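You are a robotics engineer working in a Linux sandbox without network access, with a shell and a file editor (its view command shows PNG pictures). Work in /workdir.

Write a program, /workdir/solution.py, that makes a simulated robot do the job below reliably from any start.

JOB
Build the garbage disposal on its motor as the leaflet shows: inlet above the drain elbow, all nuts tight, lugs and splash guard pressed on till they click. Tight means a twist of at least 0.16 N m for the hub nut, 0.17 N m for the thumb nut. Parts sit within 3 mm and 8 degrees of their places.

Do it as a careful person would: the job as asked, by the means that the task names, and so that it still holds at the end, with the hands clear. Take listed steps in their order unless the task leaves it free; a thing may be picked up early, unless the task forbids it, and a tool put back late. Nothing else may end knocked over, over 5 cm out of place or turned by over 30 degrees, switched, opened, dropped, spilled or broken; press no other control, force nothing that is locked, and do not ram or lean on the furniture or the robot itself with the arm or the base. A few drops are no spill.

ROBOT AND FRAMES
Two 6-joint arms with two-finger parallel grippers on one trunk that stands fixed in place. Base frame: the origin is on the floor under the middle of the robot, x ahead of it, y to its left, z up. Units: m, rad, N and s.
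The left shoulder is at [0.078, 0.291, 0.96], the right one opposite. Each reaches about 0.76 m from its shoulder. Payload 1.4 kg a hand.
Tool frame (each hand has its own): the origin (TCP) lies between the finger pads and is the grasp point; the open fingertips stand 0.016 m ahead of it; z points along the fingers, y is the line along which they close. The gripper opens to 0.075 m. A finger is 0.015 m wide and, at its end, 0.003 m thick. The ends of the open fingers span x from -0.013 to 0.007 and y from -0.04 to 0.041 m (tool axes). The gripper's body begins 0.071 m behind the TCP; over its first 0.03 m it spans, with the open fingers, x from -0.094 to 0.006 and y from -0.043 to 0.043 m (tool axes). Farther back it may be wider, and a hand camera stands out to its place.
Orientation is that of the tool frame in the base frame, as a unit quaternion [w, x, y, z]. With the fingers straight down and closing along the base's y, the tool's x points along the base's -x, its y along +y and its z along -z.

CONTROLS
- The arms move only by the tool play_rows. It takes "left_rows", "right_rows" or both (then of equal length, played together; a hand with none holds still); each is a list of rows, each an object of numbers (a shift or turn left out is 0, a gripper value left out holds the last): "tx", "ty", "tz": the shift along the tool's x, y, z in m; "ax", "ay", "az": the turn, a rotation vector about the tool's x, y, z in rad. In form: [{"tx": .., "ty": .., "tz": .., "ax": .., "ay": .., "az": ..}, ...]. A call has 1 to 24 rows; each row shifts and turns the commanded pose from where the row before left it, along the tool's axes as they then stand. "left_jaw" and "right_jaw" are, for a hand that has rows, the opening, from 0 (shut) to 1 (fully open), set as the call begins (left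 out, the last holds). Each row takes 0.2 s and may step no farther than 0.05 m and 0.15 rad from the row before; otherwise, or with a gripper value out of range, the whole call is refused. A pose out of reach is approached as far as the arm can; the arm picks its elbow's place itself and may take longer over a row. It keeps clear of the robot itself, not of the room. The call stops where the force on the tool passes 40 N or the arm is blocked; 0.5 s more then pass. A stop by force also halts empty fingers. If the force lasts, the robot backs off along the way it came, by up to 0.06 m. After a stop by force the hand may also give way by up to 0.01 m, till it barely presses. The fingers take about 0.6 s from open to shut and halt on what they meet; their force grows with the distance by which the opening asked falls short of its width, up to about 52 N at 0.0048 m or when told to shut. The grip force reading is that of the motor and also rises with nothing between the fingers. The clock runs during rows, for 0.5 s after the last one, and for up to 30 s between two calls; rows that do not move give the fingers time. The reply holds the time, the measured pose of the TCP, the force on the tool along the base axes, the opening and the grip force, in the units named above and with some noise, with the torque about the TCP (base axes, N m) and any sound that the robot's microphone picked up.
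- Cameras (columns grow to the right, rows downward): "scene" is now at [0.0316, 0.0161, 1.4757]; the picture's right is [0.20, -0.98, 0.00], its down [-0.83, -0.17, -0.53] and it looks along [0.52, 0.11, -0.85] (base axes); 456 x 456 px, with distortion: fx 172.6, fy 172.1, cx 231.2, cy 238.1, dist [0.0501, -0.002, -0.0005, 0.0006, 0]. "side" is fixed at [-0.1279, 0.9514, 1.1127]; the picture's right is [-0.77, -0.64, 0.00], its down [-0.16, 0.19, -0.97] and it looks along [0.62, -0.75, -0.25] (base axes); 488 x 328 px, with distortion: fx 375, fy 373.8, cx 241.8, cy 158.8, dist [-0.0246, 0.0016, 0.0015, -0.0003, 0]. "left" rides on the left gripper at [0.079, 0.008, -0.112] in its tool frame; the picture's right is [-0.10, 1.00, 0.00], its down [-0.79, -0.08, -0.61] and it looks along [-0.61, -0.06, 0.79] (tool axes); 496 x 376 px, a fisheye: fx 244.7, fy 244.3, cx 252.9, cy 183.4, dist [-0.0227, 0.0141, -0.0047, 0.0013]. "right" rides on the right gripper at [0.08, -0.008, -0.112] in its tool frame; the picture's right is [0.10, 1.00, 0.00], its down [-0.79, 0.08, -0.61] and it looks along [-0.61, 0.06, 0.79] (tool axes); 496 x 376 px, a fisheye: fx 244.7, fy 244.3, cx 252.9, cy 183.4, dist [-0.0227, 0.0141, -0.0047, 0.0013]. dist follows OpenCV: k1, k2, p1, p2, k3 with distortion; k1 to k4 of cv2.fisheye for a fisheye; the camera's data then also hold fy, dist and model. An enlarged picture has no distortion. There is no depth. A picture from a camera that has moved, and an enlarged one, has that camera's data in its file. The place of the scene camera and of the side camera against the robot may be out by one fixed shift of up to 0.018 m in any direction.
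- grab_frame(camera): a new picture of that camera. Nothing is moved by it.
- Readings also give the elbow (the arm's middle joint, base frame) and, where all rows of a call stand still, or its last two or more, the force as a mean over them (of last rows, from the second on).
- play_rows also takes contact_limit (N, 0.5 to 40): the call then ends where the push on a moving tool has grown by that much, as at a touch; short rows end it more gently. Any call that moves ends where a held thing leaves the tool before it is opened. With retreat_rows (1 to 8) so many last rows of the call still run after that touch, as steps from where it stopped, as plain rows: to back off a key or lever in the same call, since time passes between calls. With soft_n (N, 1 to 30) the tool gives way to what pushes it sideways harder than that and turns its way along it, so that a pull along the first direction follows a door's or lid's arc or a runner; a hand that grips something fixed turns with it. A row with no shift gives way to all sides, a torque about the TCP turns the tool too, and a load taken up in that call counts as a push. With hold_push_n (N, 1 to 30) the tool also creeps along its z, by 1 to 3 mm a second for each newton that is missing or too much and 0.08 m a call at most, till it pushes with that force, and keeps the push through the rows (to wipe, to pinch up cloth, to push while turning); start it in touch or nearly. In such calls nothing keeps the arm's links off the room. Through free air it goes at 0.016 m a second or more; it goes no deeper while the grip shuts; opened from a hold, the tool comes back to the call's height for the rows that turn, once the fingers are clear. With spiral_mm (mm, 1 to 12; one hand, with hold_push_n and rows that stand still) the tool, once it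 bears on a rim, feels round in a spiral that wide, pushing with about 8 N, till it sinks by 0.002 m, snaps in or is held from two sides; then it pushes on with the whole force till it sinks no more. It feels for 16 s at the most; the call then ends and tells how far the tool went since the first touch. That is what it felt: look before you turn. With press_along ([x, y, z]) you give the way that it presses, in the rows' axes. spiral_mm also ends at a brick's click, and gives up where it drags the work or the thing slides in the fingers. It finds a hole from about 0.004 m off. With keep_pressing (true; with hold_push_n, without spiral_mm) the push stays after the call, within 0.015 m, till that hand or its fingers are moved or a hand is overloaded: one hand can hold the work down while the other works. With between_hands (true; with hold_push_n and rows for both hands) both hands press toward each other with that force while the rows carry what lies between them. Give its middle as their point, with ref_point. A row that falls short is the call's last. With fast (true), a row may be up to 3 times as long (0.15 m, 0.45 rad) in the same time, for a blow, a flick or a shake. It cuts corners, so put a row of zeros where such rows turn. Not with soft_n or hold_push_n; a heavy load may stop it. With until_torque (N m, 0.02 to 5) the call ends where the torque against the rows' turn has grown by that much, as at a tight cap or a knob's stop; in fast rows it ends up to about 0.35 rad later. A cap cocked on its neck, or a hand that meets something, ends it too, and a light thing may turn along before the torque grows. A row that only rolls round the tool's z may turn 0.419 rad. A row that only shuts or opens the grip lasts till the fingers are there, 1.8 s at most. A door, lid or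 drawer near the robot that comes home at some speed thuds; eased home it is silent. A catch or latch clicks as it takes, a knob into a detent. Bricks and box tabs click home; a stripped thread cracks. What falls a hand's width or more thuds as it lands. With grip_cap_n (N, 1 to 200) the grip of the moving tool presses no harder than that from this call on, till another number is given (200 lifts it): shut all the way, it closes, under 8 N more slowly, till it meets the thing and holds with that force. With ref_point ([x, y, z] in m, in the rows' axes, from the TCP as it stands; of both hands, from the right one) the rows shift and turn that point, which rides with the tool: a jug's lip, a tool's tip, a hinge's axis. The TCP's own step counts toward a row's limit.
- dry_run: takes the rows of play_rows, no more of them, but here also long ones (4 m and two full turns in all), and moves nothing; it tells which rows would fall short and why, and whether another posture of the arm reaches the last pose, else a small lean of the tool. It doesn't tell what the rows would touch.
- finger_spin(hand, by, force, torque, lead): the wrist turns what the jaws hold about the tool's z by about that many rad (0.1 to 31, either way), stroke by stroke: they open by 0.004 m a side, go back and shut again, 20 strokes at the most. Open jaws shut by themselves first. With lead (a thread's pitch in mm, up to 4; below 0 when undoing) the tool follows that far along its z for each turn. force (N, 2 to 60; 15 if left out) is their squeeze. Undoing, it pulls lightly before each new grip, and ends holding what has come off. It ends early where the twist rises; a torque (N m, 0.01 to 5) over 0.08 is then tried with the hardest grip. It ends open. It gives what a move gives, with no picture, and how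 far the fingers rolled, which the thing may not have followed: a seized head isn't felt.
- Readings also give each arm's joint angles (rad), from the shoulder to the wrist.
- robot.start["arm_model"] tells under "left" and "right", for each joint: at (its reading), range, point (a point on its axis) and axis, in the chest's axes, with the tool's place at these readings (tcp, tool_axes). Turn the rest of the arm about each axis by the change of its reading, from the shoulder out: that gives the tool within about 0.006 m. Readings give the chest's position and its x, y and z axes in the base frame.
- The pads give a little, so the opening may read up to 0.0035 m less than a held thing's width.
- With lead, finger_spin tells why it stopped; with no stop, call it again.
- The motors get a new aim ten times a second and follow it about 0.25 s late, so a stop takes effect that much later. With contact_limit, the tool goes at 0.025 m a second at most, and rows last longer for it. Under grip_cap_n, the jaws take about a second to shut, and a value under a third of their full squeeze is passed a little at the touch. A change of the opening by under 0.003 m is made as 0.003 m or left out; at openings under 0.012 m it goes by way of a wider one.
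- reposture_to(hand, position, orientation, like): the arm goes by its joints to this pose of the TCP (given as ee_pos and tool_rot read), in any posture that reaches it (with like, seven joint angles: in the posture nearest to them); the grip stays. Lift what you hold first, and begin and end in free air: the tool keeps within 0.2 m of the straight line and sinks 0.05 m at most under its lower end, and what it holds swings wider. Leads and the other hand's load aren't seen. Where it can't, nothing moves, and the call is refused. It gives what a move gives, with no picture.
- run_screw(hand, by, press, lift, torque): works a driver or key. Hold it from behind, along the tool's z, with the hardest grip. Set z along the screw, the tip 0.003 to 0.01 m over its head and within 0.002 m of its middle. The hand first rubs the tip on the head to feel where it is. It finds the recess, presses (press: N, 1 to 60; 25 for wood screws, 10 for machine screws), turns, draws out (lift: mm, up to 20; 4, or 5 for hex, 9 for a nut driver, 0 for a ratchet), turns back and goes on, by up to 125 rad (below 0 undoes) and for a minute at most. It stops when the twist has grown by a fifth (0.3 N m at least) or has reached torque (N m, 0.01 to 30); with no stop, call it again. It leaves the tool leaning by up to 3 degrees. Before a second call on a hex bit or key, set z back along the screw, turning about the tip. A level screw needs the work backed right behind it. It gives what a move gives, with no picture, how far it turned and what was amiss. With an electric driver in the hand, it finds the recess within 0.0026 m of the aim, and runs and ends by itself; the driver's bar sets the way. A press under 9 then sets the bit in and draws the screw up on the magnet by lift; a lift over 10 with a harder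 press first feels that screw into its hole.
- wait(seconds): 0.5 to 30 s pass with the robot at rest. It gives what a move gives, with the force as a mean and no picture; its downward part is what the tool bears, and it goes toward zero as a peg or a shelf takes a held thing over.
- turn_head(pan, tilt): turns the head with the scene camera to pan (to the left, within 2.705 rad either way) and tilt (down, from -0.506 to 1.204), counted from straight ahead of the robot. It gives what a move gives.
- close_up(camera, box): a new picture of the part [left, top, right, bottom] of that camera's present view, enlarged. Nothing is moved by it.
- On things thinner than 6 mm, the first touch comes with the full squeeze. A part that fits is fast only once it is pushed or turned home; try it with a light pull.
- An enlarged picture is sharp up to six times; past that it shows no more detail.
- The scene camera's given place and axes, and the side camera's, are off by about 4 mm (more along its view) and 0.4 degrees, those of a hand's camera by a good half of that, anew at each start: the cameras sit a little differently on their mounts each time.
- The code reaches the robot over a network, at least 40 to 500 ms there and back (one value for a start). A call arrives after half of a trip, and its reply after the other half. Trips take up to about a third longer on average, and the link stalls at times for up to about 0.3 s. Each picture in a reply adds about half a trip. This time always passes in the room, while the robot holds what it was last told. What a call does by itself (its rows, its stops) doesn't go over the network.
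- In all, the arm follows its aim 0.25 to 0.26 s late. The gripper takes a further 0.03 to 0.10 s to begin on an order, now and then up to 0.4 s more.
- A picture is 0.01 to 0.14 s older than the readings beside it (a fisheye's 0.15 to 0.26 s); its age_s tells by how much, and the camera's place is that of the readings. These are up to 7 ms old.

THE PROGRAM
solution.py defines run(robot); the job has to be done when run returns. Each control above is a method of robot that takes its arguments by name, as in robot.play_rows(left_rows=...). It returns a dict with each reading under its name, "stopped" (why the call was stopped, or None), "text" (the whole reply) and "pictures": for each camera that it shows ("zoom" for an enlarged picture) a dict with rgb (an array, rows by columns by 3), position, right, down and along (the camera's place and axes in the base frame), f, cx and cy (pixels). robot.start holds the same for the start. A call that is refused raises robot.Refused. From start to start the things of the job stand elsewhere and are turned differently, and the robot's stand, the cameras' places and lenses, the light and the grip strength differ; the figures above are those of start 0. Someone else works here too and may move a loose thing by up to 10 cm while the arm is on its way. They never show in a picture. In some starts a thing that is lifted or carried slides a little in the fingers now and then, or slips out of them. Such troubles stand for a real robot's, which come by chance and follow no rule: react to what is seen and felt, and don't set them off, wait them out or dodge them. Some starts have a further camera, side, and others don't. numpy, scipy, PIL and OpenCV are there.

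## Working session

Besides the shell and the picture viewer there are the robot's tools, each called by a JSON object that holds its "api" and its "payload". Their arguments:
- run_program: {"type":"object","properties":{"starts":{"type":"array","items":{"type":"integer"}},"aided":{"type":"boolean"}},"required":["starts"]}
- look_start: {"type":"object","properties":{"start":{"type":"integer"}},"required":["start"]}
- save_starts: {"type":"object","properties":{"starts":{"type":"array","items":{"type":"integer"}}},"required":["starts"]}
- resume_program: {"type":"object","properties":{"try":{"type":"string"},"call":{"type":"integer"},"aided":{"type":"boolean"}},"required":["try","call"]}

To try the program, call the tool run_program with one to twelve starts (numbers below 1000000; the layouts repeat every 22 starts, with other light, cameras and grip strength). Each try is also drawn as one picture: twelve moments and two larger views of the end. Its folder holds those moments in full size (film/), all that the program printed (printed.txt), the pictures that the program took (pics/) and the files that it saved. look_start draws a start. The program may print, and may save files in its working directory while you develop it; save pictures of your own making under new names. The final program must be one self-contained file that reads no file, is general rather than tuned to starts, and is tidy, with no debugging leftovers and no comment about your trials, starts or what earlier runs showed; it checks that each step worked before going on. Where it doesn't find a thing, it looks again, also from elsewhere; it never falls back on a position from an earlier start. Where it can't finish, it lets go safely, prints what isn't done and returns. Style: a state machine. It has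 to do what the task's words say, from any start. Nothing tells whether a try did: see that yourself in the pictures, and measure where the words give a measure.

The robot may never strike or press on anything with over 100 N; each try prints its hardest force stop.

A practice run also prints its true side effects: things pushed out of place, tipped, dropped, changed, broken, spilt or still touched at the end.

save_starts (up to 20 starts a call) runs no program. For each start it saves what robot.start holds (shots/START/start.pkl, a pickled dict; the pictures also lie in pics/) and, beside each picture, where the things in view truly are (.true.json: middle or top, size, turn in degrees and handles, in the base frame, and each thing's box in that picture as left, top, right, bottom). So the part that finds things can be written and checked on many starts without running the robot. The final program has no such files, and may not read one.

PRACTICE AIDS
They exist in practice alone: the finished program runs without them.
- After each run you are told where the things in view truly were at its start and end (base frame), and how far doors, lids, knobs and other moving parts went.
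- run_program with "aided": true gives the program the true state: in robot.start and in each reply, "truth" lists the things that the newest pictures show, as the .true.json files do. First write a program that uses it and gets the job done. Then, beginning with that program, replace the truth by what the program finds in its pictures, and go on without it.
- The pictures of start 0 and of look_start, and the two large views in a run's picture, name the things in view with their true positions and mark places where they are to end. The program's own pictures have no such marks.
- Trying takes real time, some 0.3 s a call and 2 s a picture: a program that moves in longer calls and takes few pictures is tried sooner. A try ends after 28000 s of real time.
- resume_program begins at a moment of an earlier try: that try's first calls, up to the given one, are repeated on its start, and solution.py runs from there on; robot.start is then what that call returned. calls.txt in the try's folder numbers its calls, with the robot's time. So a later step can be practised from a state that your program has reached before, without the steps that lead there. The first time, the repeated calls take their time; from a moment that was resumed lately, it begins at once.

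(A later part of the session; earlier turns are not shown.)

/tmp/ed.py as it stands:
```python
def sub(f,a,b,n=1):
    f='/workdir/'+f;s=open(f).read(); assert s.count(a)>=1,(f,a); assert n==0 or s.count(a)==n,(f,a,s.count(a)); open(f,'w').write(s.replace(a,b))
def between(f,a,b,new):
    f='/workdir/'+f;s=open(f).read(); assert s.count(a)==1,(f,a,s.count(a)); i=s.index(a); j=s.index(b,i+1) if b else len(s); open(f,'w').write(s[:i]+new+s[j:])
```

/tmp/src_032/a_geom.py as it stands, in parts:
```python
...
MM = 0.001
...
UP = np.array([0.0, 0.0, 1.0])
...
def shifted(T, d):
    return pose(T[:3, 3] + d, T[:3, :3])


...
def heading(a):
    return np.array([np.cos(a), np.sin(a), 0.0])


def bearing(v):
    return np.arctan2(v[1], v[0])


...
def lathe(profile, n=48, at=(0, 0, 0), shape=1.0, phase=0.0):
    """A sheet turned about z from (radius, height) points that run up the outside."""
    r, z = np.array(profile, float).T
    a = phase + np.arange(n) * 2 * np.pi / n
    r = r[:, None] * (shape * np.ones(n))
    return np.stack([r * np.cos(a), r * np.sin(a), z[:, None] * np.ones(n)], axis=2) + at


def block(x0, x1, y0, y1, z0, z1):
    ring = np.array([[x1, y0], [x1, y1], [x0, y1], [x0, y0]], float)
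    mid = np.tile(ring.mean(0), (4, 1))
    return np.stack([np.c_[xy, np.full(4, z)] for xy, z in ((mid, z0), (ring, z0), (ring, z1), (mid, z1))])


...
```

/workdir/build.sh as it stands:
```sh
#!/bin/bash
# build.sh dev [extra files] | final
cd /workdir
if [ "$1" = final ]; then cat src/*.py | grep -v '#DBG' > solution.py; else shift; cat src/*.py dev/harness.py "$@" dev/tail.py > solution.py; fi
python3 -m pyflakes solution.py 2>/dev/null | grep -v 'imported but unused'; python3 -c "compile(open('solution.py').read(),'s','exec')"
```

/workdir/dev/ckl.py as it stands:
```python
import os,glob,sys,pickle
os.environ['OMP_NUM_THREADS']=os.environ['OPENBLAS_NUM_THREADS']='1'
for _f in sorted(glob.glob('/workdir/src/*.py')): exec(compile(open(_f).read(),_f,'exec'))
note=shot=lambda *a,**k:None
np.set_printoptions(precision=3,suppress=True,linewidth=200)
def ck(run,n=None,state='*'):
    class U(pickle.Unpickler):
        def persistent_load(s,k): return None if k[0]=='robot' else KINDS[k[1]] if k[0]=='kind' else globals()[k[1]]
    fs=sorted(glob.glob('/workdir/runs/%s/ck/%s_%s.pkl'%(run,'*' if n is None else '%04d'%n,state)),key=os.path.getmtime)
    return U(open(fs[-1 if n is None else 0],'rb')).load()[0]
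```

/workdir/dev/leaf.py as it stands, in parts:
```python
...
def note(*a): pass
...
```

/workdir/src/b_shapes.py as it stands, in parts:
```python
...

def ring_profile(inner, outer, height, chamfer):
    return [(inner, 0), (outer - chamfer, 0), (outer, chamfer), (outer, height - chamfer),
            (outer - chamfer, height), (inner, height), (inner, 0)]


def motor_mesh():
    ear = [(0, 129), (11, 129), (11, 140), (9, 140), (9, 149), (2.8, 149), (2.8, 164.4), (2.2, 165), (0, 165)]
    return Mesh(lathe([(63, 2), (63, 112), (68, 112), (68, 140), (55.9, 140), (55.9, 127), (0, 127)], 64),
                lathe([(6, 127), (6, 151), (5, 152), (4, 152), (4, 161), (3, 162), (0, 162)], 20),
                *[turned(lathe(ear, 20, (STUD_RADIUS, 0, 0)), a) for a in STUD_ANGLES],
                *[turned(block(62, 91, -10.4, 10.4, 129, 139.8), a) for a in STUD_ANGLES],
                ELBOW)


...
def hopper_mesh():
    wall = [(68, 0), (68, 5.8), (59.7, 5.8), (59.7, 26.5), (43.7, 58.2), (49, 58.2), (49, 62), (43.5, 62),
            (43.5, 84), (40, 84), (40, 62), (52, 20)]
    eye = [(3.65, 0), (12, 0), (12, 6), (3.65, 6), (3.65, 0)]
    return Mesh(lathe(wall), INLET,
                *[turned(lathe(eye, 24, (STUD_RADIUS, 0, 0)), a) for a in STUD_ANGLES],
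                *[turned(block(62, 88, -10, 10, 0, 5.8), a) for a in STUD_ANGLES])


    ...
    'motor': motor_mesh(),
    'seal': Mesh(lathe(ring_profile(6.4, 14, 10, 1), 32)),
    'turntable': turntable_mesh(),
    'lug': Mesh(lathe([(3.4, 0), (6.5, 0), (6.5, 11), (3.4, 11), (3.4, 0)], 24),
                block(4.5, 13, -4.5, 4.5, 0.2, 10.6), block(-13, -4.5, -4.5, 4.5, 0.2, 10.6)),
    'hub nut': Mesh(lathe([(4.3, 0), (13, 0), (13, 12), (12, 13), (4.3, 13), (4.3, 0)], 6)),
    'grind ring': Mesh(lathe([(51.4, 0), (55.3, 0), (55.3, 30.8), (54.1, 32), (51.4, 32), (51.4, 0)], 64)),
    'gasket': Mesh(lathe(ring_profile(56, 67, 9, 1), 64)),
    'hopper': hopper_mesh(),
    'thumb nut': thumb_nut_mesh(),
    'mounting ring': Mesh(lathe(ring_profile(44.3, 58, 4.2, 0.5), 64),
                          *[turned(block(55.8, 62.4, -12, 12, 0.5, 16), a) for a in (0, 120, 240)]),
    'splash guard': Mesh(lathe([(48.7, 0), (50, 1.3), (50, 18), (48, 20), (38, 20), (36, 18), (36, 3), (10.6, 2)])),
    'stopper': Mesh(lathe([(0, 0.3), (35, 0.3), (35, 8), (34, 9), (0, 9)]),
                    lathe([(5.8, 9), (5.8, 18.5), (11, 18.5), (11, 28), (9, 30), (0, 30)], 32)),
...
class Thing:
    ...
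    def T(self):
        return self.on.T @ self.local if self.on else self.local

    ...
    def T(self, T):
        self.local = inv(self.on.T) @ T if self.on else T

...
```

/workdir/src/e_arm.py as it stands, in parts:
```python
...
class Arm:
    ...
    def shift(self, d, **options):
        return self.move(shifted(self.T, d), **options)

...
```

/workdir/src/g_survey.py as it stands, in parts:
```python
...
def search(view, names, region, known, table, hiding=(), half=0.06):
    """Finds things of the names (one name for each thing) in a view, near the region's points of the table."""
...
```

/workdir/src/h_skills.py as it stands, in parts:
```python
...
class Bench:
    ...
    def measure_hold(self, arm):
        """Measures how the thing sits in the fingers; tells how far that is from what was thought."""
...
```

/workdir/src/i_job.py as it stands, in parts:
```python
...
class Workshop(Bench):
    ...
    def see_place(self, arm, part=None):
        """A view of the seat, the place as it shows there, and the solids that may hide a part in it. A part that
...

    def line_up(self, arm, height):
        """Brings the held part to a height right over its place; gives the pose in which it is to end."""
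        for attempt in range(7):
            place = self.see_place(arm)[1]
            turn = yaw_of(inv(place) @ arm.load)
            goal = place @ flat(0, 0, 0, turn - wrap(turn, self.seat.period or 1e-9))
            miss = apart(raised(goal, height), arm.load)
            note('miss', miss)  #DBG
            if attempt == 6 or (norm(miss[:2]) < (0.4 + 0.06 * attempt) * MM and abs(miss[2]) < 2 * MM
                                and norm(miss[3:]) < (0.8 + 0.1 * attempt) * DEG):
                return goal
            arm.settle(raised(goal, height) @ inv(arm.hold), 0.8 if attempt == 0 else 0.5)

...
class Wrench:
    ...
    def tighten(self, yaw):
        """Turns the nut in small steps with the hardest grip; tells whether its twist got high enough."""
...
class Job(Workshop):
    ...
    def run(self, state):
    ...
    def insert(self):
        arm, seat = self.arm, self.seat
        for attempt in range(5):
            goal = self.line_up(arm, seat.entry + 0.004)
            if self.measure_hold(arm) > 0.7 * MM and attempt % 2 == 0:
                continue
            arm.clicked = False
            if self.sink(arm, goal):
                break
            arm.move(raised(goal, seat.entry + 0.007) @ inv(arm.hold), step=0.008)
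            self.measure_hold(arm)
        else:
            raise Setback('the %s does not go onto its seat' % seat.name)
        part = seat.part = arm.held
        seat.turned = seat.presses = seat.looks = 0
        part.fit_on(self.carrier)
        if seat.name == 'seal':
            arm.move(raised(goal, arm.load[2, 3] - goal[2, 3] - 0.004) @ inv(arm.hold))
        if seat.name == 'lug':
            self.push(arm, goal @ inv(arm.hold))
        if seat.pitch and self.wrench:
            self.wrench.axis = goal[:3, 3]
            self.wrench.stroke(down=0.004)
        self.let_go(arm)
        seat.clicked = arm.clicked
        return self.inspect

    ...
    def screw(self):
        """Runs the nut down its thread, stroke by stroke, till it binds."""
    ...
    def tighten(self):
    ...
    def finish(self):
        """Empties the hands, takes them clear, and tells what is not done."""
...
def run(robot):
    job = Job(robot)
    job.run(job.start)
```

```bash
cd /workdir && python3 - <<'P'
exec(open('/tmp/ed.py').read())
f='src/b_shapes.py'
between(f,"def ring_profile(","def motor_mesh","""def ring_profile(inner, outer, height, outer_chamfer=0.0, inner_chamfer=0.0):
    o, i = outer_chamfer, inner_chamfer
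    points = [(inner + i, 0), (outer - o, 0), (outer, o), (outer, height - o), (outer - o, height),
              (inner + i, height), (inner, height - i), (inner, i)]
    return [*dict.fromkeys(points), points[0]]


""")
sub(f,"ring_profile(6.4, 14, 10, 1)","ring_profile(6.4, 14, 10, 1, 1)")
sub(f,"ring_profile(56, 67, 9, 1)","ring_profile(56, 67, 9, 1, 1)")
sub(f,"lathe([(51.4, 0), (55.3, 0), (55.3, 30.8), (54.1, 32), (51.4, 32), (51.4, 0)], 64)","lathe(ring_profile(51.4, 55.4, 32, 1.2), 64)")
sub(f,"ring_profile(44.3, 58, 4.2, 0.5)","ring_profile(44.5, 58, 4)")
sub(f,"block(55.8, 62.4, -12, 12, 0.5, 16)","block(56, 63, -12, 12, 0.5, 15.5)")
sub(f,"[(48.7, 0), (50, 1.3), (50, 18), (48, 20), (38, 20), (36, 18), (36, 3), (10.6, 2)]","[(47, 0), (50, 3), (50, 18), (48, 20), (38, 20), (36, 18), (36, 3), (10.1, 1.5)]")
sub(f,"[(0, 0.3), (35, 0.3), (35, 8), (34, 9), (0, 9)]","[(33, 0), (35, 2), (35, 8), (34, 9), (0, 9)]")
sub(f,"lathe([(3.4, 0), (6.5, 0), (6.5, 11), (3.4, 11), (3.4, 0)], 24)","lathe(ring_profile(3.4, 6.5, 11), 24)")
sub(f,"eye = [(3.65, 0), (12, 0), (12, 6), (3.65, 6), (3.65, 0)]","eye = ring_profile(3.65, 12, 6)")
P
ls dev; sed -n 1,40p dev/t_face.py
```

```text
all.pkl
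cfg.json
ckl.py
data
dims.json
e1.pkl
e1.py
e1b.py
fake.py
finger.json
fkplot.py
g1.py
g2.py
g3.py
harness.py
k1.py
kin0.py
lay.py
leaf.json
leaf.py
lib.py
models.py
mont.py
overview.py
p1.py
r1.py
s1.py
set1.pkl
set2.pkl
show1.py
sv0.py
sv1.py
sv2.py
t1.py
t2.py
t3.py
t4.py
t_dim.py
t_face.py
t_leaf.py
t_seal.py
t_stop.py
tail.py
x1.py
x2.py
x3.py
x4.py
x_arm.py
x_base.py
x_dr.py
x_drop.py
x_e1.py
x_e1b.py
x_hand.py
x_hp.py
x_j4.py
x_osc.py
x_sw.py
exec(open('/workdir/dev/ckl.py').read())
KIND = {'disposal motor': 'motor','disposal hopper': 'hopper'}
def solids(o): return [((MESHES[k] if k in MESHES else PALM if k=='palm' else PLATFORM_SOLID[0]) if isinstance(k,str) else fingers_mesh(k),T) for k,T in o]
G=[]
note=lambda *a: G.append(a)
for f in sorted(glob.glob('/workdir/runs/03[2-9]*/ov/*_sighthopper.pkl')+glob.glob('/workdir/runs/03[2-9]*/ov/*_sightmotor.pkl')+glob.glob('/workdir/runs/03[2-9]*/ov/*_holdhopper.pkl')):
    d=pickle.load(open(f,'rb')); name=d['tag'].split()[1]
    tr=[t for t in d['truth'] or [] if KIND.get(t['name'])==name]
    if not tr: continue
    T=d['items'][0]; k=round(wrap(np.radians(tr[0]['yaw'])-yaw_of(T))/(120*DEG))
    th=Thing(name,T@flat(0,0,0,k*120*DEG)); v=View(d['rgb'],d['T'],d['f'],*d['c'])
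    face(v,th,solids(d['others']))
    print(f[14:].replace('/ov',''),k,np.round(G[-1][2:],0))
```

```bash
cd /workdir && python3 - <<'P'
import glob,re
for d in sorted(glob.glob('runs/0[34][2592]_*')):
    L=open(d+'/log.txt').read().splitlines();S=open(d+'/spy.txt').read()
    for i,l in enumerate(L):
        if 'STOPPED' in l and 'left the tool' in l:
            n=int(l.split()[0]);st=[x for x in L[:i] if ' == ' in x][-1];h=[x for x in L[:i] if ' gap ' in x][-1]
            m=re.search(r'\n%d play_rows (\{.*\}) \n(.*)'%n,S);hand='left' if 'left_rows' in m.group(1) else 'right'
            pos=re.search(hand+r'_ee_pos: (\[.*?\])',m.group(2)).group(1)
            sg=[x for x in L[:i] if ' sight ' in x][-1]
            print(d[5:],n,st.split('==')[1].split('real')[0],'|',' '.join(sg.split()[3:5]),'| gripped call',h.split()[0],'dt',int(l.split()[1])-int(h.split()[1]),l.split('stopped in')[1][:8],m.group(1)[:20],pos)
P
```

```text
032_start3 187  fetch turntable  | turntable 0.881 | gripped call 185 dt 6  row 20  {'right_rows': 21} [0.4247, 0.0432, 0.945]
035_start24 274  fetch hub nut  | hub nut | gripped call 273 dt 2  row 3 ( {'left_rows': 3} [0.3441, 0.263, 0.8081]
035_start24 490  run_down thumb nut  | thumb nut | gripped call 468 dt 32  row 2 ( {'left_rows': 10, 'f [0.5804, 0.3097, 0.9376]
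035_start28 655  fetch mounting ring  | mounting ring | gripped call 652 dt 4  row 4 ( {'left_rows': 20} [0.4597, 0.1178, 0.9166]
042_start43 752  fetch stopper  | stopper 0.885 | gripped call 749 dt 4  row 5 ( {'right_rows': 24} [0.2311, -0.3369, 0.9199]
```

```bash
cd /workdir && python3 - <<'P'
exec(open('/tmp/ed.py').read())
f='src/i_job.py'
sub(f,'''    def line_up(self, arm, height):
        """Brings the held part to a height right over its place; gives the pose in which it is to end."""
        for attempt in range(7):
            place = self.see_place(arm)[1]
''','''    def line_up(self, arm, height, bias):
        """Brings the held part to a height over its place; gives the pose in which it is to end. The place is taken
        to lie nearer to the camera by bias, as distance is what the camera judges worst."""
        for attempt in range(7):
            view, place, _ = self.see_place(arm)
            place = shifted(place, bias * heading(bearing(view.T[:3, 3] - place[:3, 3])))
''')
sub(f,'''        for attempt in range(5):
            goal = self.line_up(arm, seat.entry + 0.004)
            if self.measure_hold(arm) > 0.7 * MM and attempt % 2 == 0:
                continue
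''','''        for bias in np.array([0, 0, -0.9, 0.9]) * MM:
            goal = self.line_up(arm, seat.entry + 0.004, bias)
            if self.measure_hold(arm) > 0.7 * MM:
                goal = self.line_up(arm, seat.entry + 0.004, bias)
''')
P
cat > dev/x_tight.py <<'P'
def hook(job,state):
    job.run(getattr(job,state))
    if all(s.done for s in job.seats):
        job.seat=job.seats[8]; job.seat.wrenches=0
        note('CHECK')
        job.screw(); w=job.wrench
        w.tighten(w.first)
        job.arm.shift((w.grip.over + 0.025) * UP, step=0.015); job.finish()
    raise SystemExit
P
./build.sh dev dev/x_tight.py && timeout 500 python3 dev/fake.py 5,19
```

```text
5: t=1049 cpu=21 tow left 126 (631.3 210.5 y13) (403.4 113.3 y26) [] | aside 2 | pulls 1 | wr l3.14 l3.5 r3.5 r1 l2.1 | lh21 l34 lh31 s29 | lift 15 | rev 0 | hopper 4.79 left 30 4.8 True | END [] | END []
19: t=1150 cpu=30 tow left 126 (418.7 80.7 y-128) (413.2 86.7 y-137) [] | aside 5 | pulls 3 | wr l3.14 r1.9 l2.6 l3.5 r1.6 | lh17 l32 lh31 s27 | lift 15 | rev 0 | lug 5.83 left 22 5.8 True | hopper None None | mounting ring 7.93 right 22 4.6 False | END [] | END []
```

{"api": "run_program", "payload": {"starts": [41,38,40,27], "aided": true}}

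```text
start 41: the program ran to its end; ended at 1411 s after 839 calls; force stops 0; side effects: none; picture: runs/043_start41/film.png
truly, at the start (base frame, m): disposal motor middle [0.588, 0.079, 0.823], turned -92.0 degrees; shaft seal middle [0.455, 0.075, 0.745], turned -39.0 degrees; turntable middle [0.626, -0.141, 0.748], turned -96.0 degrees; grind ring middle [0.439, 0.351, 0.756], turned -113.0 degrees; chamber gasket middle [0.488, 0.625, 0.744], turned -102.0 degrees; disposal hopper middle [0.776, 0.341, 0.782], turned -106.0 degrees; mounting ring middle [0.623, -0.345, 0.748], turned 88.0 degrees; disposal stopper middle [0.371, -0.122, 0.755], turned -3.0 degrees; swivel lug middle [0.417, 0.241, 0.745], turned -33.0 degrees; swivel lug middle [0.381, -0.062, 0.745], turned -179.0 degrees; hub nut middle [0.4, 0.073, 0.746], turned -118.0 degrees; thumb nut middle [0.384, 0.122, 0.754], turned 75.0 degrees; thumb nut middle [0.528, 0.243, 0.754], turned -127.0 degrees; thumb nut middle [0.427, -0.009, 0.754], turned -37.0 degrees; splash guard middle [0.459, -0.331, 0.75], turned 72.0 degrees
truly, at the end (base frame, m): disposal motor middle [0.419, 0.091, 0.823], turned -124.0 degrees; shaft seal middle [0.426, 0.101, 0.871], turned 2.0 degrees; turntable middle [0.426, 0.101, 0.884], turned -126.0 degrees; grind ring middle [0.424, 0.1, 0.882], turned -128.0 degrees; chamber gasket middle [0.424, 0.1, 0.884], turned 176.0 degrees; disposal hopper middle [0.431, 0.11, 0.931], turned -124.0 degrees; mounting ring middle [0.427, 0.101, 0.959], turned 84.0 degrees; disposal stopper middle [0.424, 0.101, 0.977], turned 9.0 degrees; swivel lug middle [0.406, 0.074, 0.886], turned 54.0 degrees; swivel lug middle [0.445, 0.128,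 0.886], turned 54.0 degrees; hub nut middle [0.425, 0.101, 0.898], turned -105.0 degrees; thumb nut middle [0.466, 0.016, 0.909], turned 85.0 degrees; thumb nut middle [0.332, 0.108, 0.909], turned -149.0 degrees; thumb nut middle [0.479, 0.178, 0.909], turned -98.0 degrees; splash guard middle [0.424, 0.101, 0.969], turned 142.0 degrees
Setback: the right arm stopped in row 7 (right hand): the held thing left the tool; the commanded pose is now the measured one.
Setback: the right arm stopped in row 3 (right hand): the held thing left the tool; the commanded pose is now the measured one.
The disposal is built.
The disposal is built.

start 38: the program ran to its end; ended at 1339 s after 777 calls; force stops 0; side effects: none; picture: runs/043_start38/film.png
truly, at the start (base frame, m): disposal motor middle [0.571, 0.019, 0.823], turned -92.0 degrees; shaft seal middle [0.34, -0.101, 0.745], turned 83.0 degrees; turntable middle [0.668, -0.197, 0.748], turned -94.0 degrees; grind ring middle [0.375, 0.238, 0.756], turned -73.0 degrees; chamber gasket middle [0.462, 0.457, 0.744], turned -101.0 degrees; disposal hopper middle [0.653, 0.28, 0.782], turned -1.0 degrees; mounting ring middle [0.603, -0.419, 0.748], turned 163.0 degrees; disposal stopper middle [0.467, -0.177, 0.755], turned 163.0 degrees; swivel lug middle [0.423, -0.036, 0.745], turned 102.0 degrees; swivel lug middle [0.367, 0.105, 0.745], turned -164.0 degrees; hub nut middle [0.381, 0.022, 0.746], turned -113.0 degrees; thumb nut middle [0.33, -0.372, 0.754], turned 63.0 degrees; thumb nut middle [0.377, -0.044, 0.754], turned -74.0 degrees; thumb nut middle [0.561, -0.218, 0.754], turned -89.0 degrees; splash guard middle [0.445, -0.349, 0.75], turned -10.0 degrees
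truly, at the end (base frame, m): disposal motor middle [0.386, -0.038, 0.823], turned -103.0 degrees; shaft seal middle [0.388, -0.027, 0.871], turned 89.0 degrees; grind ring middle [0.389, -0.028, 0.882], turned -115.0 degrees; chamber gasket middle [0.389, -0.027, 0.884], turned -157.0 degrees; disposal hopper middle [0.391, -0.016, 0.931], turned -103.0 degrees; mounting ring middle [0.387, -0.026, 0.959], turned -133.0 degrees; disposal stopper middle [0.389, -0.027, 0.977], turned -179.0 degrees; swivel lug middle [0.408, 0.0, 0.886], turned -126.0 degrees; swivel lug middle [0.369, -0.053, 0.886], turned -132.0 degrees; hub nut middle [0.389, -0.027, 0.898], turned -163.0 degrees; thumb nut middle [0.299, -0.055, 0.909], turned 90.0 degrees; thumb nut middle [0.458, -0.091, 0.909], turned -80.0 degrees; thumb nut middle [0.41, 0.065, 0.909], turned -141.0 degrees; splash guard middle [0.388, -0.027, 0.969], turned 23.0 degrees
The disposal is built.
The disposal is built.

start 40: the program ran to its end; ended at 1500 s after 912 calls; force stops 1, the hardest at 40 N; side effects: none; picture: runs/043_start40/film.png
truly, at the start (base frame, m): disposal motor middle [0.491, -0.16, 0.823], turned -90.0 degrees; shaft seal middle [0.324, -0.052, 0.745], turned -116.0 degrees; turntable middle [0.505, -0.358, 0.748], turned 91.0 degrees; grind ring middle [0.302, 0.057, 0.756], turned -2.0 degrees; chamber gasket middle [0.314, 0.244, 0.744], turned -48.0 degrees; disposal hopper middle [0.614, 0.17, 0.782], turned 142.0 degrees; mounting ring middle [0.539, -0.521, 0.748], turned 177.0 degrees; disposal stopper middle [0.316, -0.253, 0.755], turned -70.0 degrees; swivel lug middle [0.453, 0.061, 0.745], turned 12.0 degrees; swivel lug middle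 [0.656, -0.158, 0.745], turned -118.0 degrees; hub nut middle [0.308, -0.549, 0.746], turned -175.0 degrees; thumb nut middle [0.311, -0.416, 0.754], turned 64.0 degrees; thumb nut middle [0.397, -0.011, 0.754], turned -164.0 degrees; thumb nut middle [0.279, -0.481, 0.754], turned 39.0 degrees; splash guard middle [0.406, -0.497, 0.75], turned -87.0 degrees
truly, at the end (base frame, m): disposal motor middle [0.39, -0.078, 0.81], turned -110.0 degrees; shaft seal middle [0.348, -0.051, 0.808], turned -113.0 degrees; turntable middle [0.336, -0.047, 0.808], turned -115.0 degrees; grind ring middle [0.335, -0.046, 0.807], turned 15.0 degrees; chamber gasket middle [0.336, -0.045, 0.807], turned -111.0 degrees; disposal hopper middle [0.296, -0.02, 0.807], turned -110.0 degrees; mounting ring middle [0.539, -0.521, 0.748], turned 177.0 degrees; disposal stopper middle [0.316, -0.253, 0.755], turned -70.0 degrees; swivel lug middle [0.327, -0.063, 0.781], turned 65.0 degrees; swivel lug middle [0.343, -0.029, 0.836], turned -115.0 degrees; hub nut middle [0.323, -0.041, 0.81], turned -111.0 degrees; thumb nut middle [0.311, -0.416, 0.754], turned 64.0 degrees; thumb nut middle [0.313, -0.05, 0.903], turned -118.0 degrees; thumb nut middle [0.337, 0.046, 0.774], turned -99.0 degrees; splash guard middle [0.406, -0.497, 0.75], turned -87.0 degrees
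Setback: the lug is not where it was.
Setback: the motor is not where it was.
Setback: the right arm stopped in row 1 (right hand): the force on the tool passed its limit at 40 N (the readings are from after the stop); the commanded pose is now the measured one.
Setback: the fingers lost the thumb nut.
Setback: the motor is not where it was.
Setback: the motor is not where it was.
Setback: the motor is not where it was.
Setback: the motor is not where it was.
Setback: the motor is not where it was.
Setback: the motor is not where it was.
Setback: the motor is not where it was.
Setback: the motor is not where it was.
Setback: the motor is not where it was.
Setback: the motor is not where it was.
Setback: the motor is not where it was.
Setback: the motor is not where it was.
Setback: the motor is not where it was.
Setback: the motor is not where it was.
Setback: the motor is not where it was.
Setback: the motor is not where it was.
Not done: thumb nut, thumb nut, mounting ring, splash guard, stopper.

start 27: the program ran to its end; ended at 1742 s after 814 calls; force stops 0; side effects: none; picture: runs/043_start27/film.png
truly, at the start (base frame, m): disposal motor middle [0.642, 0.213, 0.823], turned 13.0 degrees; shaft seal middle [0.432, 0.087, 0.745], turned 122.0 degrees; turntable middle [0.549, -0.007, 0.748], turned -66.0 degrees; grind ring middle [0.318, 0.394, 0.756], turned 173.0 degrees; chamber gasket middle [0.369, 0.637, 0.744], turned 48.0 degrees; disposal hopper middle [0.63, 0.483, 0.782], turned -25.0 degrees; mounting ring middle [0.579, -0.265, 0.748], turned -39.0 degrees; disposal stopper middle [0.407, -0.147, 0.755], turned 158.0 degrees; swivel lug middle [0.265, 0.177, 0.745], turned -111.0 degrees; swivel lug middle [0.418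, 0.208, 0.745], turned 18.0 degrees; hub nut middle [0.326, -0.078, 0.746], turned -88.0 degrees; thumb nut middle [0.335, -0.01, 0.754], turned -117.0 degrees; thumb nut middle [0.303, -0.179, 0.754], turned 63.0 degrees; thumb nut middle [0.298, -0.289, 0.754], turned 108.0 degrees; splash guard middle [0.404, -0.305, 0.75], turned -80.0 degrees; disposal leaflet middle [0.788, -0.194, 0.873], turned -88.0 degrees
truly, at the end (base frame, m): disposal motor middle [0.422, 0.12, 0.823], turned 25.0 degrees; shaft seal middle [0.412, 0.115, 0.871], turned 129.0 degrees; turntable middle [0.412, 0.116, 0.884], turned -111.0 degrees; grind ring middle [0.412, 0.116, 0.882], turned 107.0 degrees; chamber gasket middle [0.412, 0.115, 0.884], turned -32.0 degrees; disposal hopper middle [0.402, 0.11, 0.931], turned 25.0 degrees; mounting ring middle [0.412, 0.112, 0.959], turned -6.0 degrees; disposal stopper middle [0.412, 0.114, 0.977], turned -178.0 degrees; swivel lug middle [0.424, 0.146, 0.886], turned -110.0 degrees; thumb nut middle [0.42, 0.209, 0.909], turned -165.0 degrees; thumb nut middle [0.326, 0.076, 0.909], turned 93.0 degrees; thumb nut middle [0.489, 0.061, 0.909], turned -172.0 degrees; splash guard middle [0.413, 0.115, 0.969], turned -19.0 degrees
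The disposal is built.
The disposal is built.
```

```bash
cd /workdir; ./dg.sh 043 | cut -c1-260; grep -n "SETBACK" runs/043_start40/log.txt | head -5
```

```text
##### runs/043_start27
None : @0 start calibrate
seal : @42 move_aside move_aside pull s28 s17 m6
turntable : @130 s18 s0 m7
lug : @162 s1 <snap> m7 F(18/35.9) s6 s1 m3 F(16.3/16.3) press <snap> F(30/36.7)
hub nut : @240 s7 m6 screw wl3.14 tw(0.39,0.41,0.56)
grind ring : @313 s8 s-0 m7
gasket : @343 s15 m4
hopper : @368 move_aside s8 s0 m7
thumb nut : @421 s6 m5 screw wl3.5 tw(0.36,0.43,0.52) s6 m7 screw wl3.5 tw(0.39,0.39,0.43) s6 m7 screw wl1.2 assembly=0.46 tw(0.39,0.4,0.47) revisit
mounting ring : @691 s12 s-1 m7
splash guard : @722 s6 s-0 m7 press <snap> F(22/32.5)
stopper : @766 s7 s0 m5
None : @795 finish END [] wl1.9 END []
##### runs/043_start38
None : @0 start calibrate
seal : @30 move_aside move_aside move_aside move_aside pull s26 s19 m2
turntable : @139 self=0.54 s20 s-0 m7
lug : @170 s1 <snap> m7 F(22/28.7) s9 s8 s4 s3 m9 F(12.7/12.7) press <snap> F(18/36.6) revisit
hub nut : @259 s7 m7 screw wr3.14 tw(0.42,0.39,0.49) revisit
grind ring : @334 s8 s0 m7
gasket : @366 s14 m7
hopper : @396 s4 s-1 m7
thumb nut : @430 s5 m7 assembly=0.53 screw wr3.4 tw(0.29,0.4,0.45) s5 m4 screw wl3.5 tw(0.41,0.4,0.49) s6 m6 screw wr3.5 tw(0.32,0.38,0.63)
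mounting ring : @648 s12 s2 m7
splash guard : @681 s5 s0 m5 press <snap> F(22/28.9)
stopper : @720 s14 s14 s5 s1 m8
None : @757 finish END [] wr1.6 END []
##### runs/043_start40
None : @0 start calibrate
seal : @43 s26 s14 m3
turntable : @66 s17 s0 m6
lug : @94 s0 <snap> m5 F(22/24.9) sight=0.03 !!the lug is not where it recover review hunt s7 s6 s0 m11 F(13.6/13.6) press <snap> F(18/23.3)
hub nut : @210 s7 m4 screw wr3.14 tw(0.35,0.55,0.49)
grind ring : @277 s7 s0 m6
gasket : @306 s16 m4
hopper : @331 move_aside self=0.00 s5 s-1 m6
thumb nut : @383 s6 m7 screw wr0.9 assembly=0.52 tw(0.3,0.34,0.38) assembly=0.22 !!the motor is not where it recover !!the right arm stopped in row recover review s5 m7 screw wr2.6 tw(0.13,0.11,0.19) !!the fingers lost the thumb nut recover review RESTART moto
##### runs/043_start41
None : @0 start calibrate
seal : @44 move_aside move_aside self=0.55 move_aside self=0.54 move_aside pull s27 s17 m3
turntable : @158 s18 s0 m7
lug : @189 s1 <snap> m4 F(18/30.4) s1 <snap> m5 F(22/30) revisit
hub nut : @252 s7 m4 screw wl3.14 tw(0.28,0.43,0.47)
grind ring : @319 s6 s-0 m4
gasket : @344 s16 m6
hopper : @372 pull self=0.54 s6 s-0 m8
thumb nut : @424 s5 m7 screw wl1.6 RESTART assembly=0.45 tw(0.35,0.49,0.46) assembly=0.45 s5 m6 screw wl3.5 tw(0.33,0.37,0.43) self=0.52 s6 m3 assembly=0.47 screw wl3.5 tw(0.3,0.37,0.44)
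mounting ring : @663 <thud> !!the right arm stopped in row recover review s7 s1 m6
splash guard : @716 self=0.49 sight=0.43 !!the right arm stopped in row recover review self=0.54 s13 s2 s2 m5 press <snap> F(22/30.6)
stopper : @783 self=0.54 s14 s13 s4 m4
None : @808 finish END [] wr1.5 END []
185:130 202 SETBACK the lug is not where it was
615:519 948 SETBACK the motor is not where it was
618:520 950 SETBACK the right arm stopped in row 1 (right hand): the force on the tool passed its limit at 40 N (the readings are from after the stop); the commanded pose is now the measured one
699:600 1078 SETBACK the fingers lost the thumb nut
718:623 1113 SETBACK the motor is not where it was
```

View /workdir/runs/043_start40/film.png

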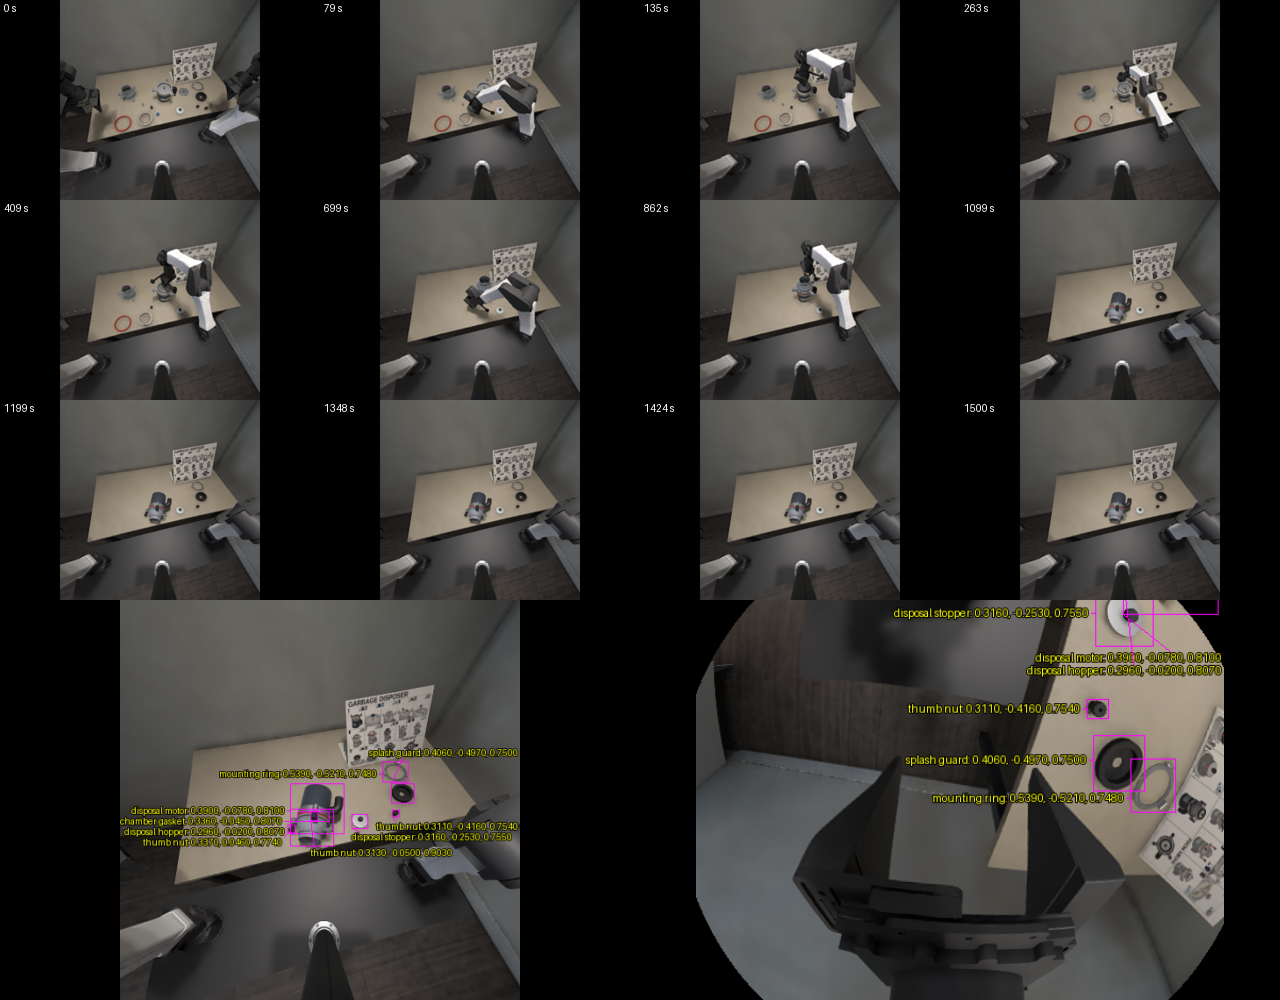

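```bash
cd /workdir && sed -n '490,520p;560,720p' runs/043_start40/log.txt | grep -v cand | cut -c1-135
```

```text
396 705 miss [-2.1 -3.5 -11.8 | -0.3 0.8 0.0]
398 709 assembly 0.81 330 [0.2 -0.2 0.5 | -0.1 0.2 0.2]
398 709 miss [-2.2 -3.1 -1.4 | -0.2 -0.1 0.0]
400 712 assembly 0.799 280 [-0.0 0.3 0.8 | 0.2 0.3 0.5]
400 712 miss [-0.5 0.9 2.4 | 0.2 -0.1 -0.0]
402 714 assembly 0.803 286 [-0.0 0.4 1.0 | 0.1 0.3 0.4]
402 714 miss [-0.1 -0.1 2.2 | -0.1 -0.3 -0.0]
404 717 assembly 0.8 279 [0.3 0.3 1.0 | 0.0 0.1 0.2]
404 717 miss [-0.9 -0.1 -1.7 | -0.2 0.1 0.0]
406 719 assembly 0.79 287 [0.0 0.9 1.1 | 0.1 0.2 0.5]
406 719 miss [0.8 1.3 2.2 | 0.3 -0.2 -0.0]
408 722 assembly 0.8 285 [-0.1 0.3 1.1 | -0.0 0.2 0.4]
408 722 miss [0.3 -0.1 0.7 | -0.0 -0.0 0.0]
409 722 hold thumb nut 1 0.704 389 1 [0.1 0.0 -0.2 | -0.0 0.0 0.0]
410 725   sink to 1 [0.3 -0.9 5.6 | 0.1 -0.2 -0.2] [11.7 -0.4 3.8]
411 726   turn 0.383 [-0.3 0.6 0.2 | 0.5 -0.3 0.0] 0.0239 0.11 True
413 729 == inspect thumb nut real 1643 cpu 85
414 729 assembly 0.785 209 [-1.0 0.3 1.2 | 0.1 0.3 0.2]
414 729 part thumb nut 0.694 345 [1.1 0.6 5.0 | -0.1 -0.1 28.6]
414 729 == screw thumb nut real 1645 cpu 85
414 729 wrench right 22 0.9
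415 732 travel right 6 (557.0 -201.9 961.4 y5 l158.0) [0.2 -0.1 -2.6 | -0.2 0.4 -0.3]
416 732 assembly 0.518 254 [0.9 1.2 1.3 | -0.5 0.6 0.5]
417 735    arrive [-0.5 0.1 -0.8 | 0.1 -0.0 0.1]
418 737 == run_down thumb nut real 1656 cpu 85
419 738   back [0.1 -0.2 0.3 | -0.1 0.1 0.1]
420 740   turn 1.28 [8.9 0.2 12.5 | 0.6 -3.5 0.0] 0.0239 0.13 True
421 742   back [2.6 0.9 5.4 | 0.2 -0.7 0.0]
422 745   turn 2.18 [11.6 0.1 14.4 | 0.8 -4.3 0.0] 0.0236 0.1 True
423 747   back [0.7 0.7 2.3 | -0.2 -0.2 -0.3]
424 749   turn 3.06 [7.5 1.6 7.4 | 0.8 -3.3 -0.0] 0.0241 0.14 True
464 835   turn 20.9 [7.3 1.2 5.9 | 0.8 -2.7 -0.0] 0.0243 0.12 True
465 836   back [-1.6 -0.2 -3.0 | -0.4 0.4 -0.1]
466 839   turn 21.8 [3.8 2.7 0.1 | 0.6 -1.8 -0.0] 0.0238 0.19 True
467 841   back [-2.1 0.1 -3.1 | -0.2 0.5 0.1]
468 843   turn 22.7 [5.3 3.9 3.6 | 1.1 -2.2 0.0] 0.0239 0.18 True
469 845   back [0.9 1.6 2.8 | -0.0 -0.5 0.0]
470 847   turn 23.6 [7.6 2.9 6.2 | 0.8 -2.7 0.0] 0.0245 0.16 True
471 849   back [-0.3 -0.2 0.4 | -0.1 0.1 -0.1]
472 852   turn 24.4 [4.6 0.9 0.2 | 0.7 -1.4 -0.0] 0.0239 0.09 True
473 854   back [0.8 -0.8 0.1 | 0.2 -0.0 0.0]
474 856   turn 25.3 [4.4 3.4 3.1 | 0.9 -2.0 0.0] 0.0239 0.12 True
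475 858   back [-2.4 0.2 -3.5 | -0.0 0.6 -0.1]
476 860   turn 26.2 [5.1 2.7 2.3 | 0.6 -2.2 -0.0] 0.0245 0.14 True
477 862   back [0.4 -0.5 1.4 | 0.1 -0.3 0.1]
478 865   turn 27.1 [4.8 2.0 1.8 | 0.6 -1.7 0.0] 0.0239 0.17 True
479 867   back [-0.8 -0.0 -0.5 | -0.0 0.2 -0.1]
480 869   turn 28 [5.4 1.6 4.5 | 0.9 -2.4 -0.0] 0.0238 0.11 True
481 871   back [3.9 1.0 5.8 | 0.2 -1.0 0.2]
482 874   turn 28.9 [3.4 0.1 -0.3 | 0.5 -1.4 0.0] 0.0243 -0.04 True
483 876   back [-0.2 -0.3 -0.9 | -0.1 -0.1 -0.1]
484 878   turn 29.8 [4.3 1.4 2.9 | 0.4 -2.4 -0.0] 0.0241 0.09 True
485 880   back [-3.3 -0.1 -6.4 | -0.3 1.1 0.2]
486 882   turn 30.7 [5.8 3.1 1.8 | 1.0 -1.9 0.0] 0.0238 0.17 True
487 884   back [2.1 0.1 3.2 | 0.0 -0.6 -0.2]
488 887   turn 31.6 [7.2 0.3 8.0 | 0.7 -2.8 0.0] 0.0241 0.11 True
489 888   back [0.6 0.7 2.9 | 0.4 -0.2 0.3]
490 891   turn 32.5 [4.8 3.1 4.0 | 0.5 -2.1 -0.0] 0.0243 0.2 True
491 893   back [-2.3 -1.1 -3.7 | -0.0 0.6 -0.1]
492 895   turn 33.3 [6.9 2.3 6.2 | 0.6 -2.4 -0.0] 0.0238 0.12 True
493 897   back [-0.6 0.6 -0.4 | -0.2 0.1 0.1]
494 901   turn 34.2 [1.4 0.8 -1.8 | 0.2 -0.7 -0.0] 0.0241 0.08 True
495 903   back [1.9 0.6 1.7 | -0.1 -0.5 0.1]
496 907   turn 35.1 [0.9 1.1 -4.5 | 0.5 -0.4 0.0] 0.0243 0.09 True
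497 909   back [-0.5 0.2 -1.5 | -0.0 0.3 -0.1]
498 914   turn 36 [0.7 1.4 -4.6 | 0.6 0.0 0.0] 0.0238 0.13 True
499 916   back [-2.4 -0.1 -2.5 | -0.3 0.5 -0.2]
500 919   turn 36.9 [1.2 1.6 -4.1 | 0.9 -0.3 0.0] 0.0241 0.15 True
501 921   back [1.7 0.4 1.4 | 0.2 -0.5 0.0]
502 925   turn 37.8 [1.8 1.5 -2.3 | 0.5 -0.7 0.0] 0.0243 0.14 True
503 926   back [-2.7 -1.0 -3.0 | -0.1 0.5 0.2]
504 930 STOPPED stopped in row 7 (right hand): the torque grew by the amount asked; the commanded pose is now the measured one
504 930   turn 38.3 [-1.8 0.6 -1.7 | 0.1 0.4 -0.0] 0.0238 0.01 False
504 930 == tighten thumb nut real 2266 cpu 86
505 932   back [-1.0 0.5 -0.7 | 0.0 0.1 0.4]
506 934    arrive [-0.3 0.4 1.1 | 0.1 -0.1 0.4]
508 936   twist 0.28 [0.2 -1.0 0.5 | -0.2 0.1 1.2] 0.0232
509 938   twist 0.21 [0.1 0.1 1.0 | -0.0 -0.1 1.8] 0.0232
510 939   twist 0.23 [0.9 -0.2 1.9 | 0.0 -0.2 1.7] 0.0232
511 940   twist 0.23 [0.6 -0.2 1.3 | 0.0 -0.2 2.3] 0.0232
512 941   twist 0.29 [1.4 0.1 1.3 | -0.1 -0.3 2.2] 0.0232
513 942   twist 0.3 [2.1 0.3 1.5 | -0.1 -0.5 2.4] 0.0232
514 943   twist 0.34 [3.3 0.5 2.0 | -0.3 -0.6 2.6] 0.0232
515 945   twist 0.38 [4.8 0.8 2.6 | -0.4 -0.9 2.9] 0.0232
518 948 == inspect thumb nut real 2324 cpu 86
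519 948 assembly 0.222 268 [12.4 -3.0 5.9 | 0.5 0.4 -0.6]
519 948 SETBACK the motor is not where it was
519 948 == recover thumb nut real 2325 cpu 86
520 950 STOPPED stopped in row 1 (right hand): the force on the tool passed its limit at 40 N (the readings are from after the stop); t
520 950 SETBACK the right arm stopped in row 1 (right hand): the force on the tool passed its limit at 40 N (the readings are from afte
520 950 == recover thumb nut real 2329 cpu 86
522 953 == review thumb nut real 2334 cpu 86
523 958 travel right 17 (97.4 -457.2 1003.2 y-120 l175.6) [-2.6 -0.1 12.4 | -0.5 2.1 0.2]
524 958 motor 0.757 305 [-0.5 0.1 0.1 | -0.2 0.3 -0.3]
535 958 still there stopper 0.847 325
535 958 still there thumb nut 0.711 202
535 958 still there thumb nut 0.706 200
535 958 still there mounting ring 0.847 533
535 958 still there splash guard 0.772 612
535 958 survey []
535 958 == choose thumb nut real 2357 cpu 89
535 958 == plan thumb nut real 2357 cpu 89
535 958 plan thumb nut 0.533 right 22 0.5 True
535 958 == fetch thumb nut real 2357 cpu 89
536 969 travel right 10 (264.3 -483.3 810.5 y-65 l158.0) [-11.0 -2.3 3.6 | -1.0 2.7 0.2]
537 969 self right 0.746 496 [-1.1 -0.6 -0.6 | 0.4 0.0 -0.1]
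538 969 sight thumb nut 0.769 418 [1.1 0.6 1.2 | -0.2 -0.2 -0.5]
539 972    arrive [11.0 2.1 -4.2 | 0.4 -2.4 -0.2]
540 974    arrive [1.4 1.7 -3.0 | 0.5 -0.4 -0.5]
541 976    arrive [0.3 -0.0 0.1 | 0.1 0.0 -0.0]
542 978 at grasp [1.3 0.3 0.5 | -0.0 -0.3 0.0]
543 980 gap 0.0232 [1.3 0.2 0.5 | 0.1 -0.3 -0.1]
545 981 hold thumb nut 1 0.73 369 1 [-0.9 -0.3 0.7 | 0.5 0.4 0.1]
547 989 travel right 26 (474.1 -59.8 953.3 y-6 l157.7) [8.0 4.8 -17.3 | 0.1 0.0 0.0]
548 989 self right 0.737 144 [-1.1 -0.6 -0.3 | 0.1 -0.3 0.1]
549 989 hold thumb nut 1 0.691 366 1 [0.0 0.1 -0.1 | -0.0 -0.1 0.1]
549 989 == insert thumb nut real 2402 cpu 91
550 989 assembly 0.763 233 [0.3 0.9 1.0 | -0.1 0.0 0.2]
550 989 miss [8.4 5.7 -27.4 | -0.1 0.1 -0.0]
552 993 assembly 0.795 231 [0.4 1.3 0.8 | -0.1 0.0 0.3]
552 993 miss [7.1 2.7 -15.8 | 0.1 0.0 -0.0]
554 996 assembly 0.783 236 [0.1 0.7 0.5 | 0.0 0.1 0.3]
554 996 miss [0.7 0.2 -4.4 | 0.2 -0.1 -0.0]
556 998 assembly 0.787 238 [0.4 0.2 0.3 | -0.2 0.0 0.1]
556 998 miss [0.5 -0.0 -3.4 | -0.1 -0.1 0.0]
558 1001 assembly 0.794 232 [0.7 0.5 1.2 | -0.1 -0.0 0.1]
558 1001 miss [0.4 1.2 3.3 | 0.3 -0.2 0.0]
560 1004 assembly 0.789 241 [0.3 0.6 0.6 | 0.0 0.0 0.0]
560 1004 miss [-0.9 -0.4 -1.8 | 0.0 0.1 0.0]
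562 1006 assembly 0.783 236 [0.4 0.2 1.5 | -0.1 0.0 0.1]
562 1006 miss [0.3 0.1 0.0 | 0.0 -0.1 0.0]
563 1006 hold thumb nut 1 0.72 369 1 [0.0 0.0 -0.0 | -0.1 0.0 0.0]
564 1009   sink to 1 [0.2 0.3 5.0 | 0.0 -0.1 -0.1] [1.7 1.5 3.2]
565 1011   turn 0.589 [1.9 1.2 1.4 | 0.7 -1.1 -0.0] 0.0236 0.12 True
567 1014 == inspect thumb nut real 2463 cpu 93
568 1014 assembly 0.769 210 [8.6 4.9 11.0 | 0.6 -1.2 -0.0]
568 1014 part thumb nut 0.626 437 [0.3 -0.3 5.9 | 0.5 -0.5 1.1]
568 1014 == screw thumb nut real 2465 cpu 93
568 1014 wrench right 15 2.6
569 1018 travel right 8 (476.1 -60.0 961.2 y-10 l165.0) [0.8 0.3 -0.8 | -0.0 0.1 0.2]
570 1018 assembly 0.772 227 [3.8 1.0 2.5 | -0.0 0.1 0.0]
571 1020    arrive [-0.7 -0.5 -0.3 | 0.1 -0.0 -0.2]
572 1022 == run_down thumb nut real 2476 cpu 94
573 1025   back [12.6 10.6 3.2 | 2.7 -3.2 -1.7]
574 1028   turn 3.15 [23.1 5.5 1.7 | 1.3 -5.4 -0.0] 0.0245 0.07 True
575 1030   back [22.4 11.0 -1.2 | 7.7 -0.9 -149.2]
576 1033   turn 3.69 [53.4 -29.4 -1.8 | -3.4 -12.5 -0.0] 0.025 0.97 True
576 1033 == tighten thumb nut real 2512 cpu 94
577 1034   back [53.6 -20.2 1.5 | 16.4 -8.4 -150.4]
578 1040    arrive [36.6 -58.7 0.1 | -1.2 -9.2 -26.2]
579 1042    arrive [15.9 -66.3 11.5 | 10.3 -11.8 -15.3]
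581 1046   twist -0.05 [-29.3 -108.5 16.7 | 19.4 -9.8 -2.8] 0
582 1047   twist -0.01 [-28.7 -107.7 16.6 | 19.1 -10.7 1.0] 0
583 1048   twist 0.07 [-28.8 -108.5 16.4 | 18.4 -11.3 4.5] 0
584 1049   twist 0.04 [-28.8 -109.4 16.3 | 17.9 -11.8 7.9] 0
585 1050   twist 0.01 [-29.8 -111.2 16.5 | 16.6 -12.0 11.3] 0
586 1055   twist 0.23 [-74.9 -73.2 7.7 | 20.1 36.7 -108.0] 0
587 1056   twist 0.19 [-74.9 -73.2 7.5 | 20.9 35.5 -104.8] 0
588 1057   twist 0.15 [-74.8 -73.7 7.3 | 21.6 34.6 -101.5] 0
589 1058   twist 0.14 [-75.2 -73.7 7.1 | 22.4 33.3 -98.2] 0
590 1059   twist 0.14 [-75.3 -74.1 6.9 | 23.0 32.4 -94.8] 0
591 1060   twist 0.16 [-75.4 -74.1 6.9 | 23.6 31.3 -91.8] 0
592 1062   twist 0.14 [-75.6 -74.3 6.8 | 24.1 30.3 -88.4] 0
593 1063   twist 0.14 [-75.7 -74.8 6.6 | 24.5 29.3 -85.2] 0
594 1064   twist 0.13 [-75.6 -75.1 6.6 | 25.2 28.2 -81.9] 0
595 1065   twist 0.11 [-75.6 -75.5 6.9 | 25.6 27.1 -78.4] 0
596 1066   twist 0.19 [-74.2 -75.6 6.5 | 26.2 25.9 -75.2] 0
598 1074 == run_down thumb nut real 2722 cpu 94
599 1076   back [6.2 -125.6 6.0 | -17.3 -31.5 146.6]
600 1078   turn 3.65 [-146.2 -58.3 -23.8 | 24.4 28.7 -0.0] 0 -0.04 True
600 1078 SETBACK the fingers lost the thumb nut
600 1078 == recover thumb nut real 2749 cpu 94
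602 1082 == review thumb nut real 2770 cpu 94
604 1089 travel right 28 (96.8 -457.5 1002.9 y-120 l175.5) [-16.9 -195.4 91.1 | -66.7 40.8 -152.1]
604 1089 RESTART
606 1090 motor 0.0821 303 [-13.6 -21.5 0.0 | 0.1 -0.1 3.4]
606 1090 motor 0.293 242 [84.0 -141.7 0.0 | 0.2 0.2 29.7]
608 1097 travel right 25 (96.8 -457.5 1002.9 y-120 l175.5) [-47.9 -5.0 49.8 | -12.1 0.7 -22.4]
608 1097 RESTART
620 1099 still there stopper 0.845 327
620 1099 still there thumb nut 0.718 199
620 1099 still there mounting ring 0.852 533
620 1099 still there splash guard 0.769 612
620 1099 survey []
620 1099 == choose thumb nut real 2807 cpu 97
620 1099 == revisit thumb nut real 2807 cpu 97
622 1113 travel right 27 (479.8 -60.6 958.9 y-16 l159.9) [-0.4 4.5 3.8 | 0.5 -0.2 0.2]
622 1113 == inspect thumb nut real 2817 cpu 97
623 1113 assembly 0.061 250 [10.8 -2.2 0.5 | -0.7 -0.9 -1.2]
623 1113 SETBACK the motor is not where it was
623 1113 == recover thumb nut real 2818 cpu 97
625 1116 == review thumb nut real 2821 cpu 97
```

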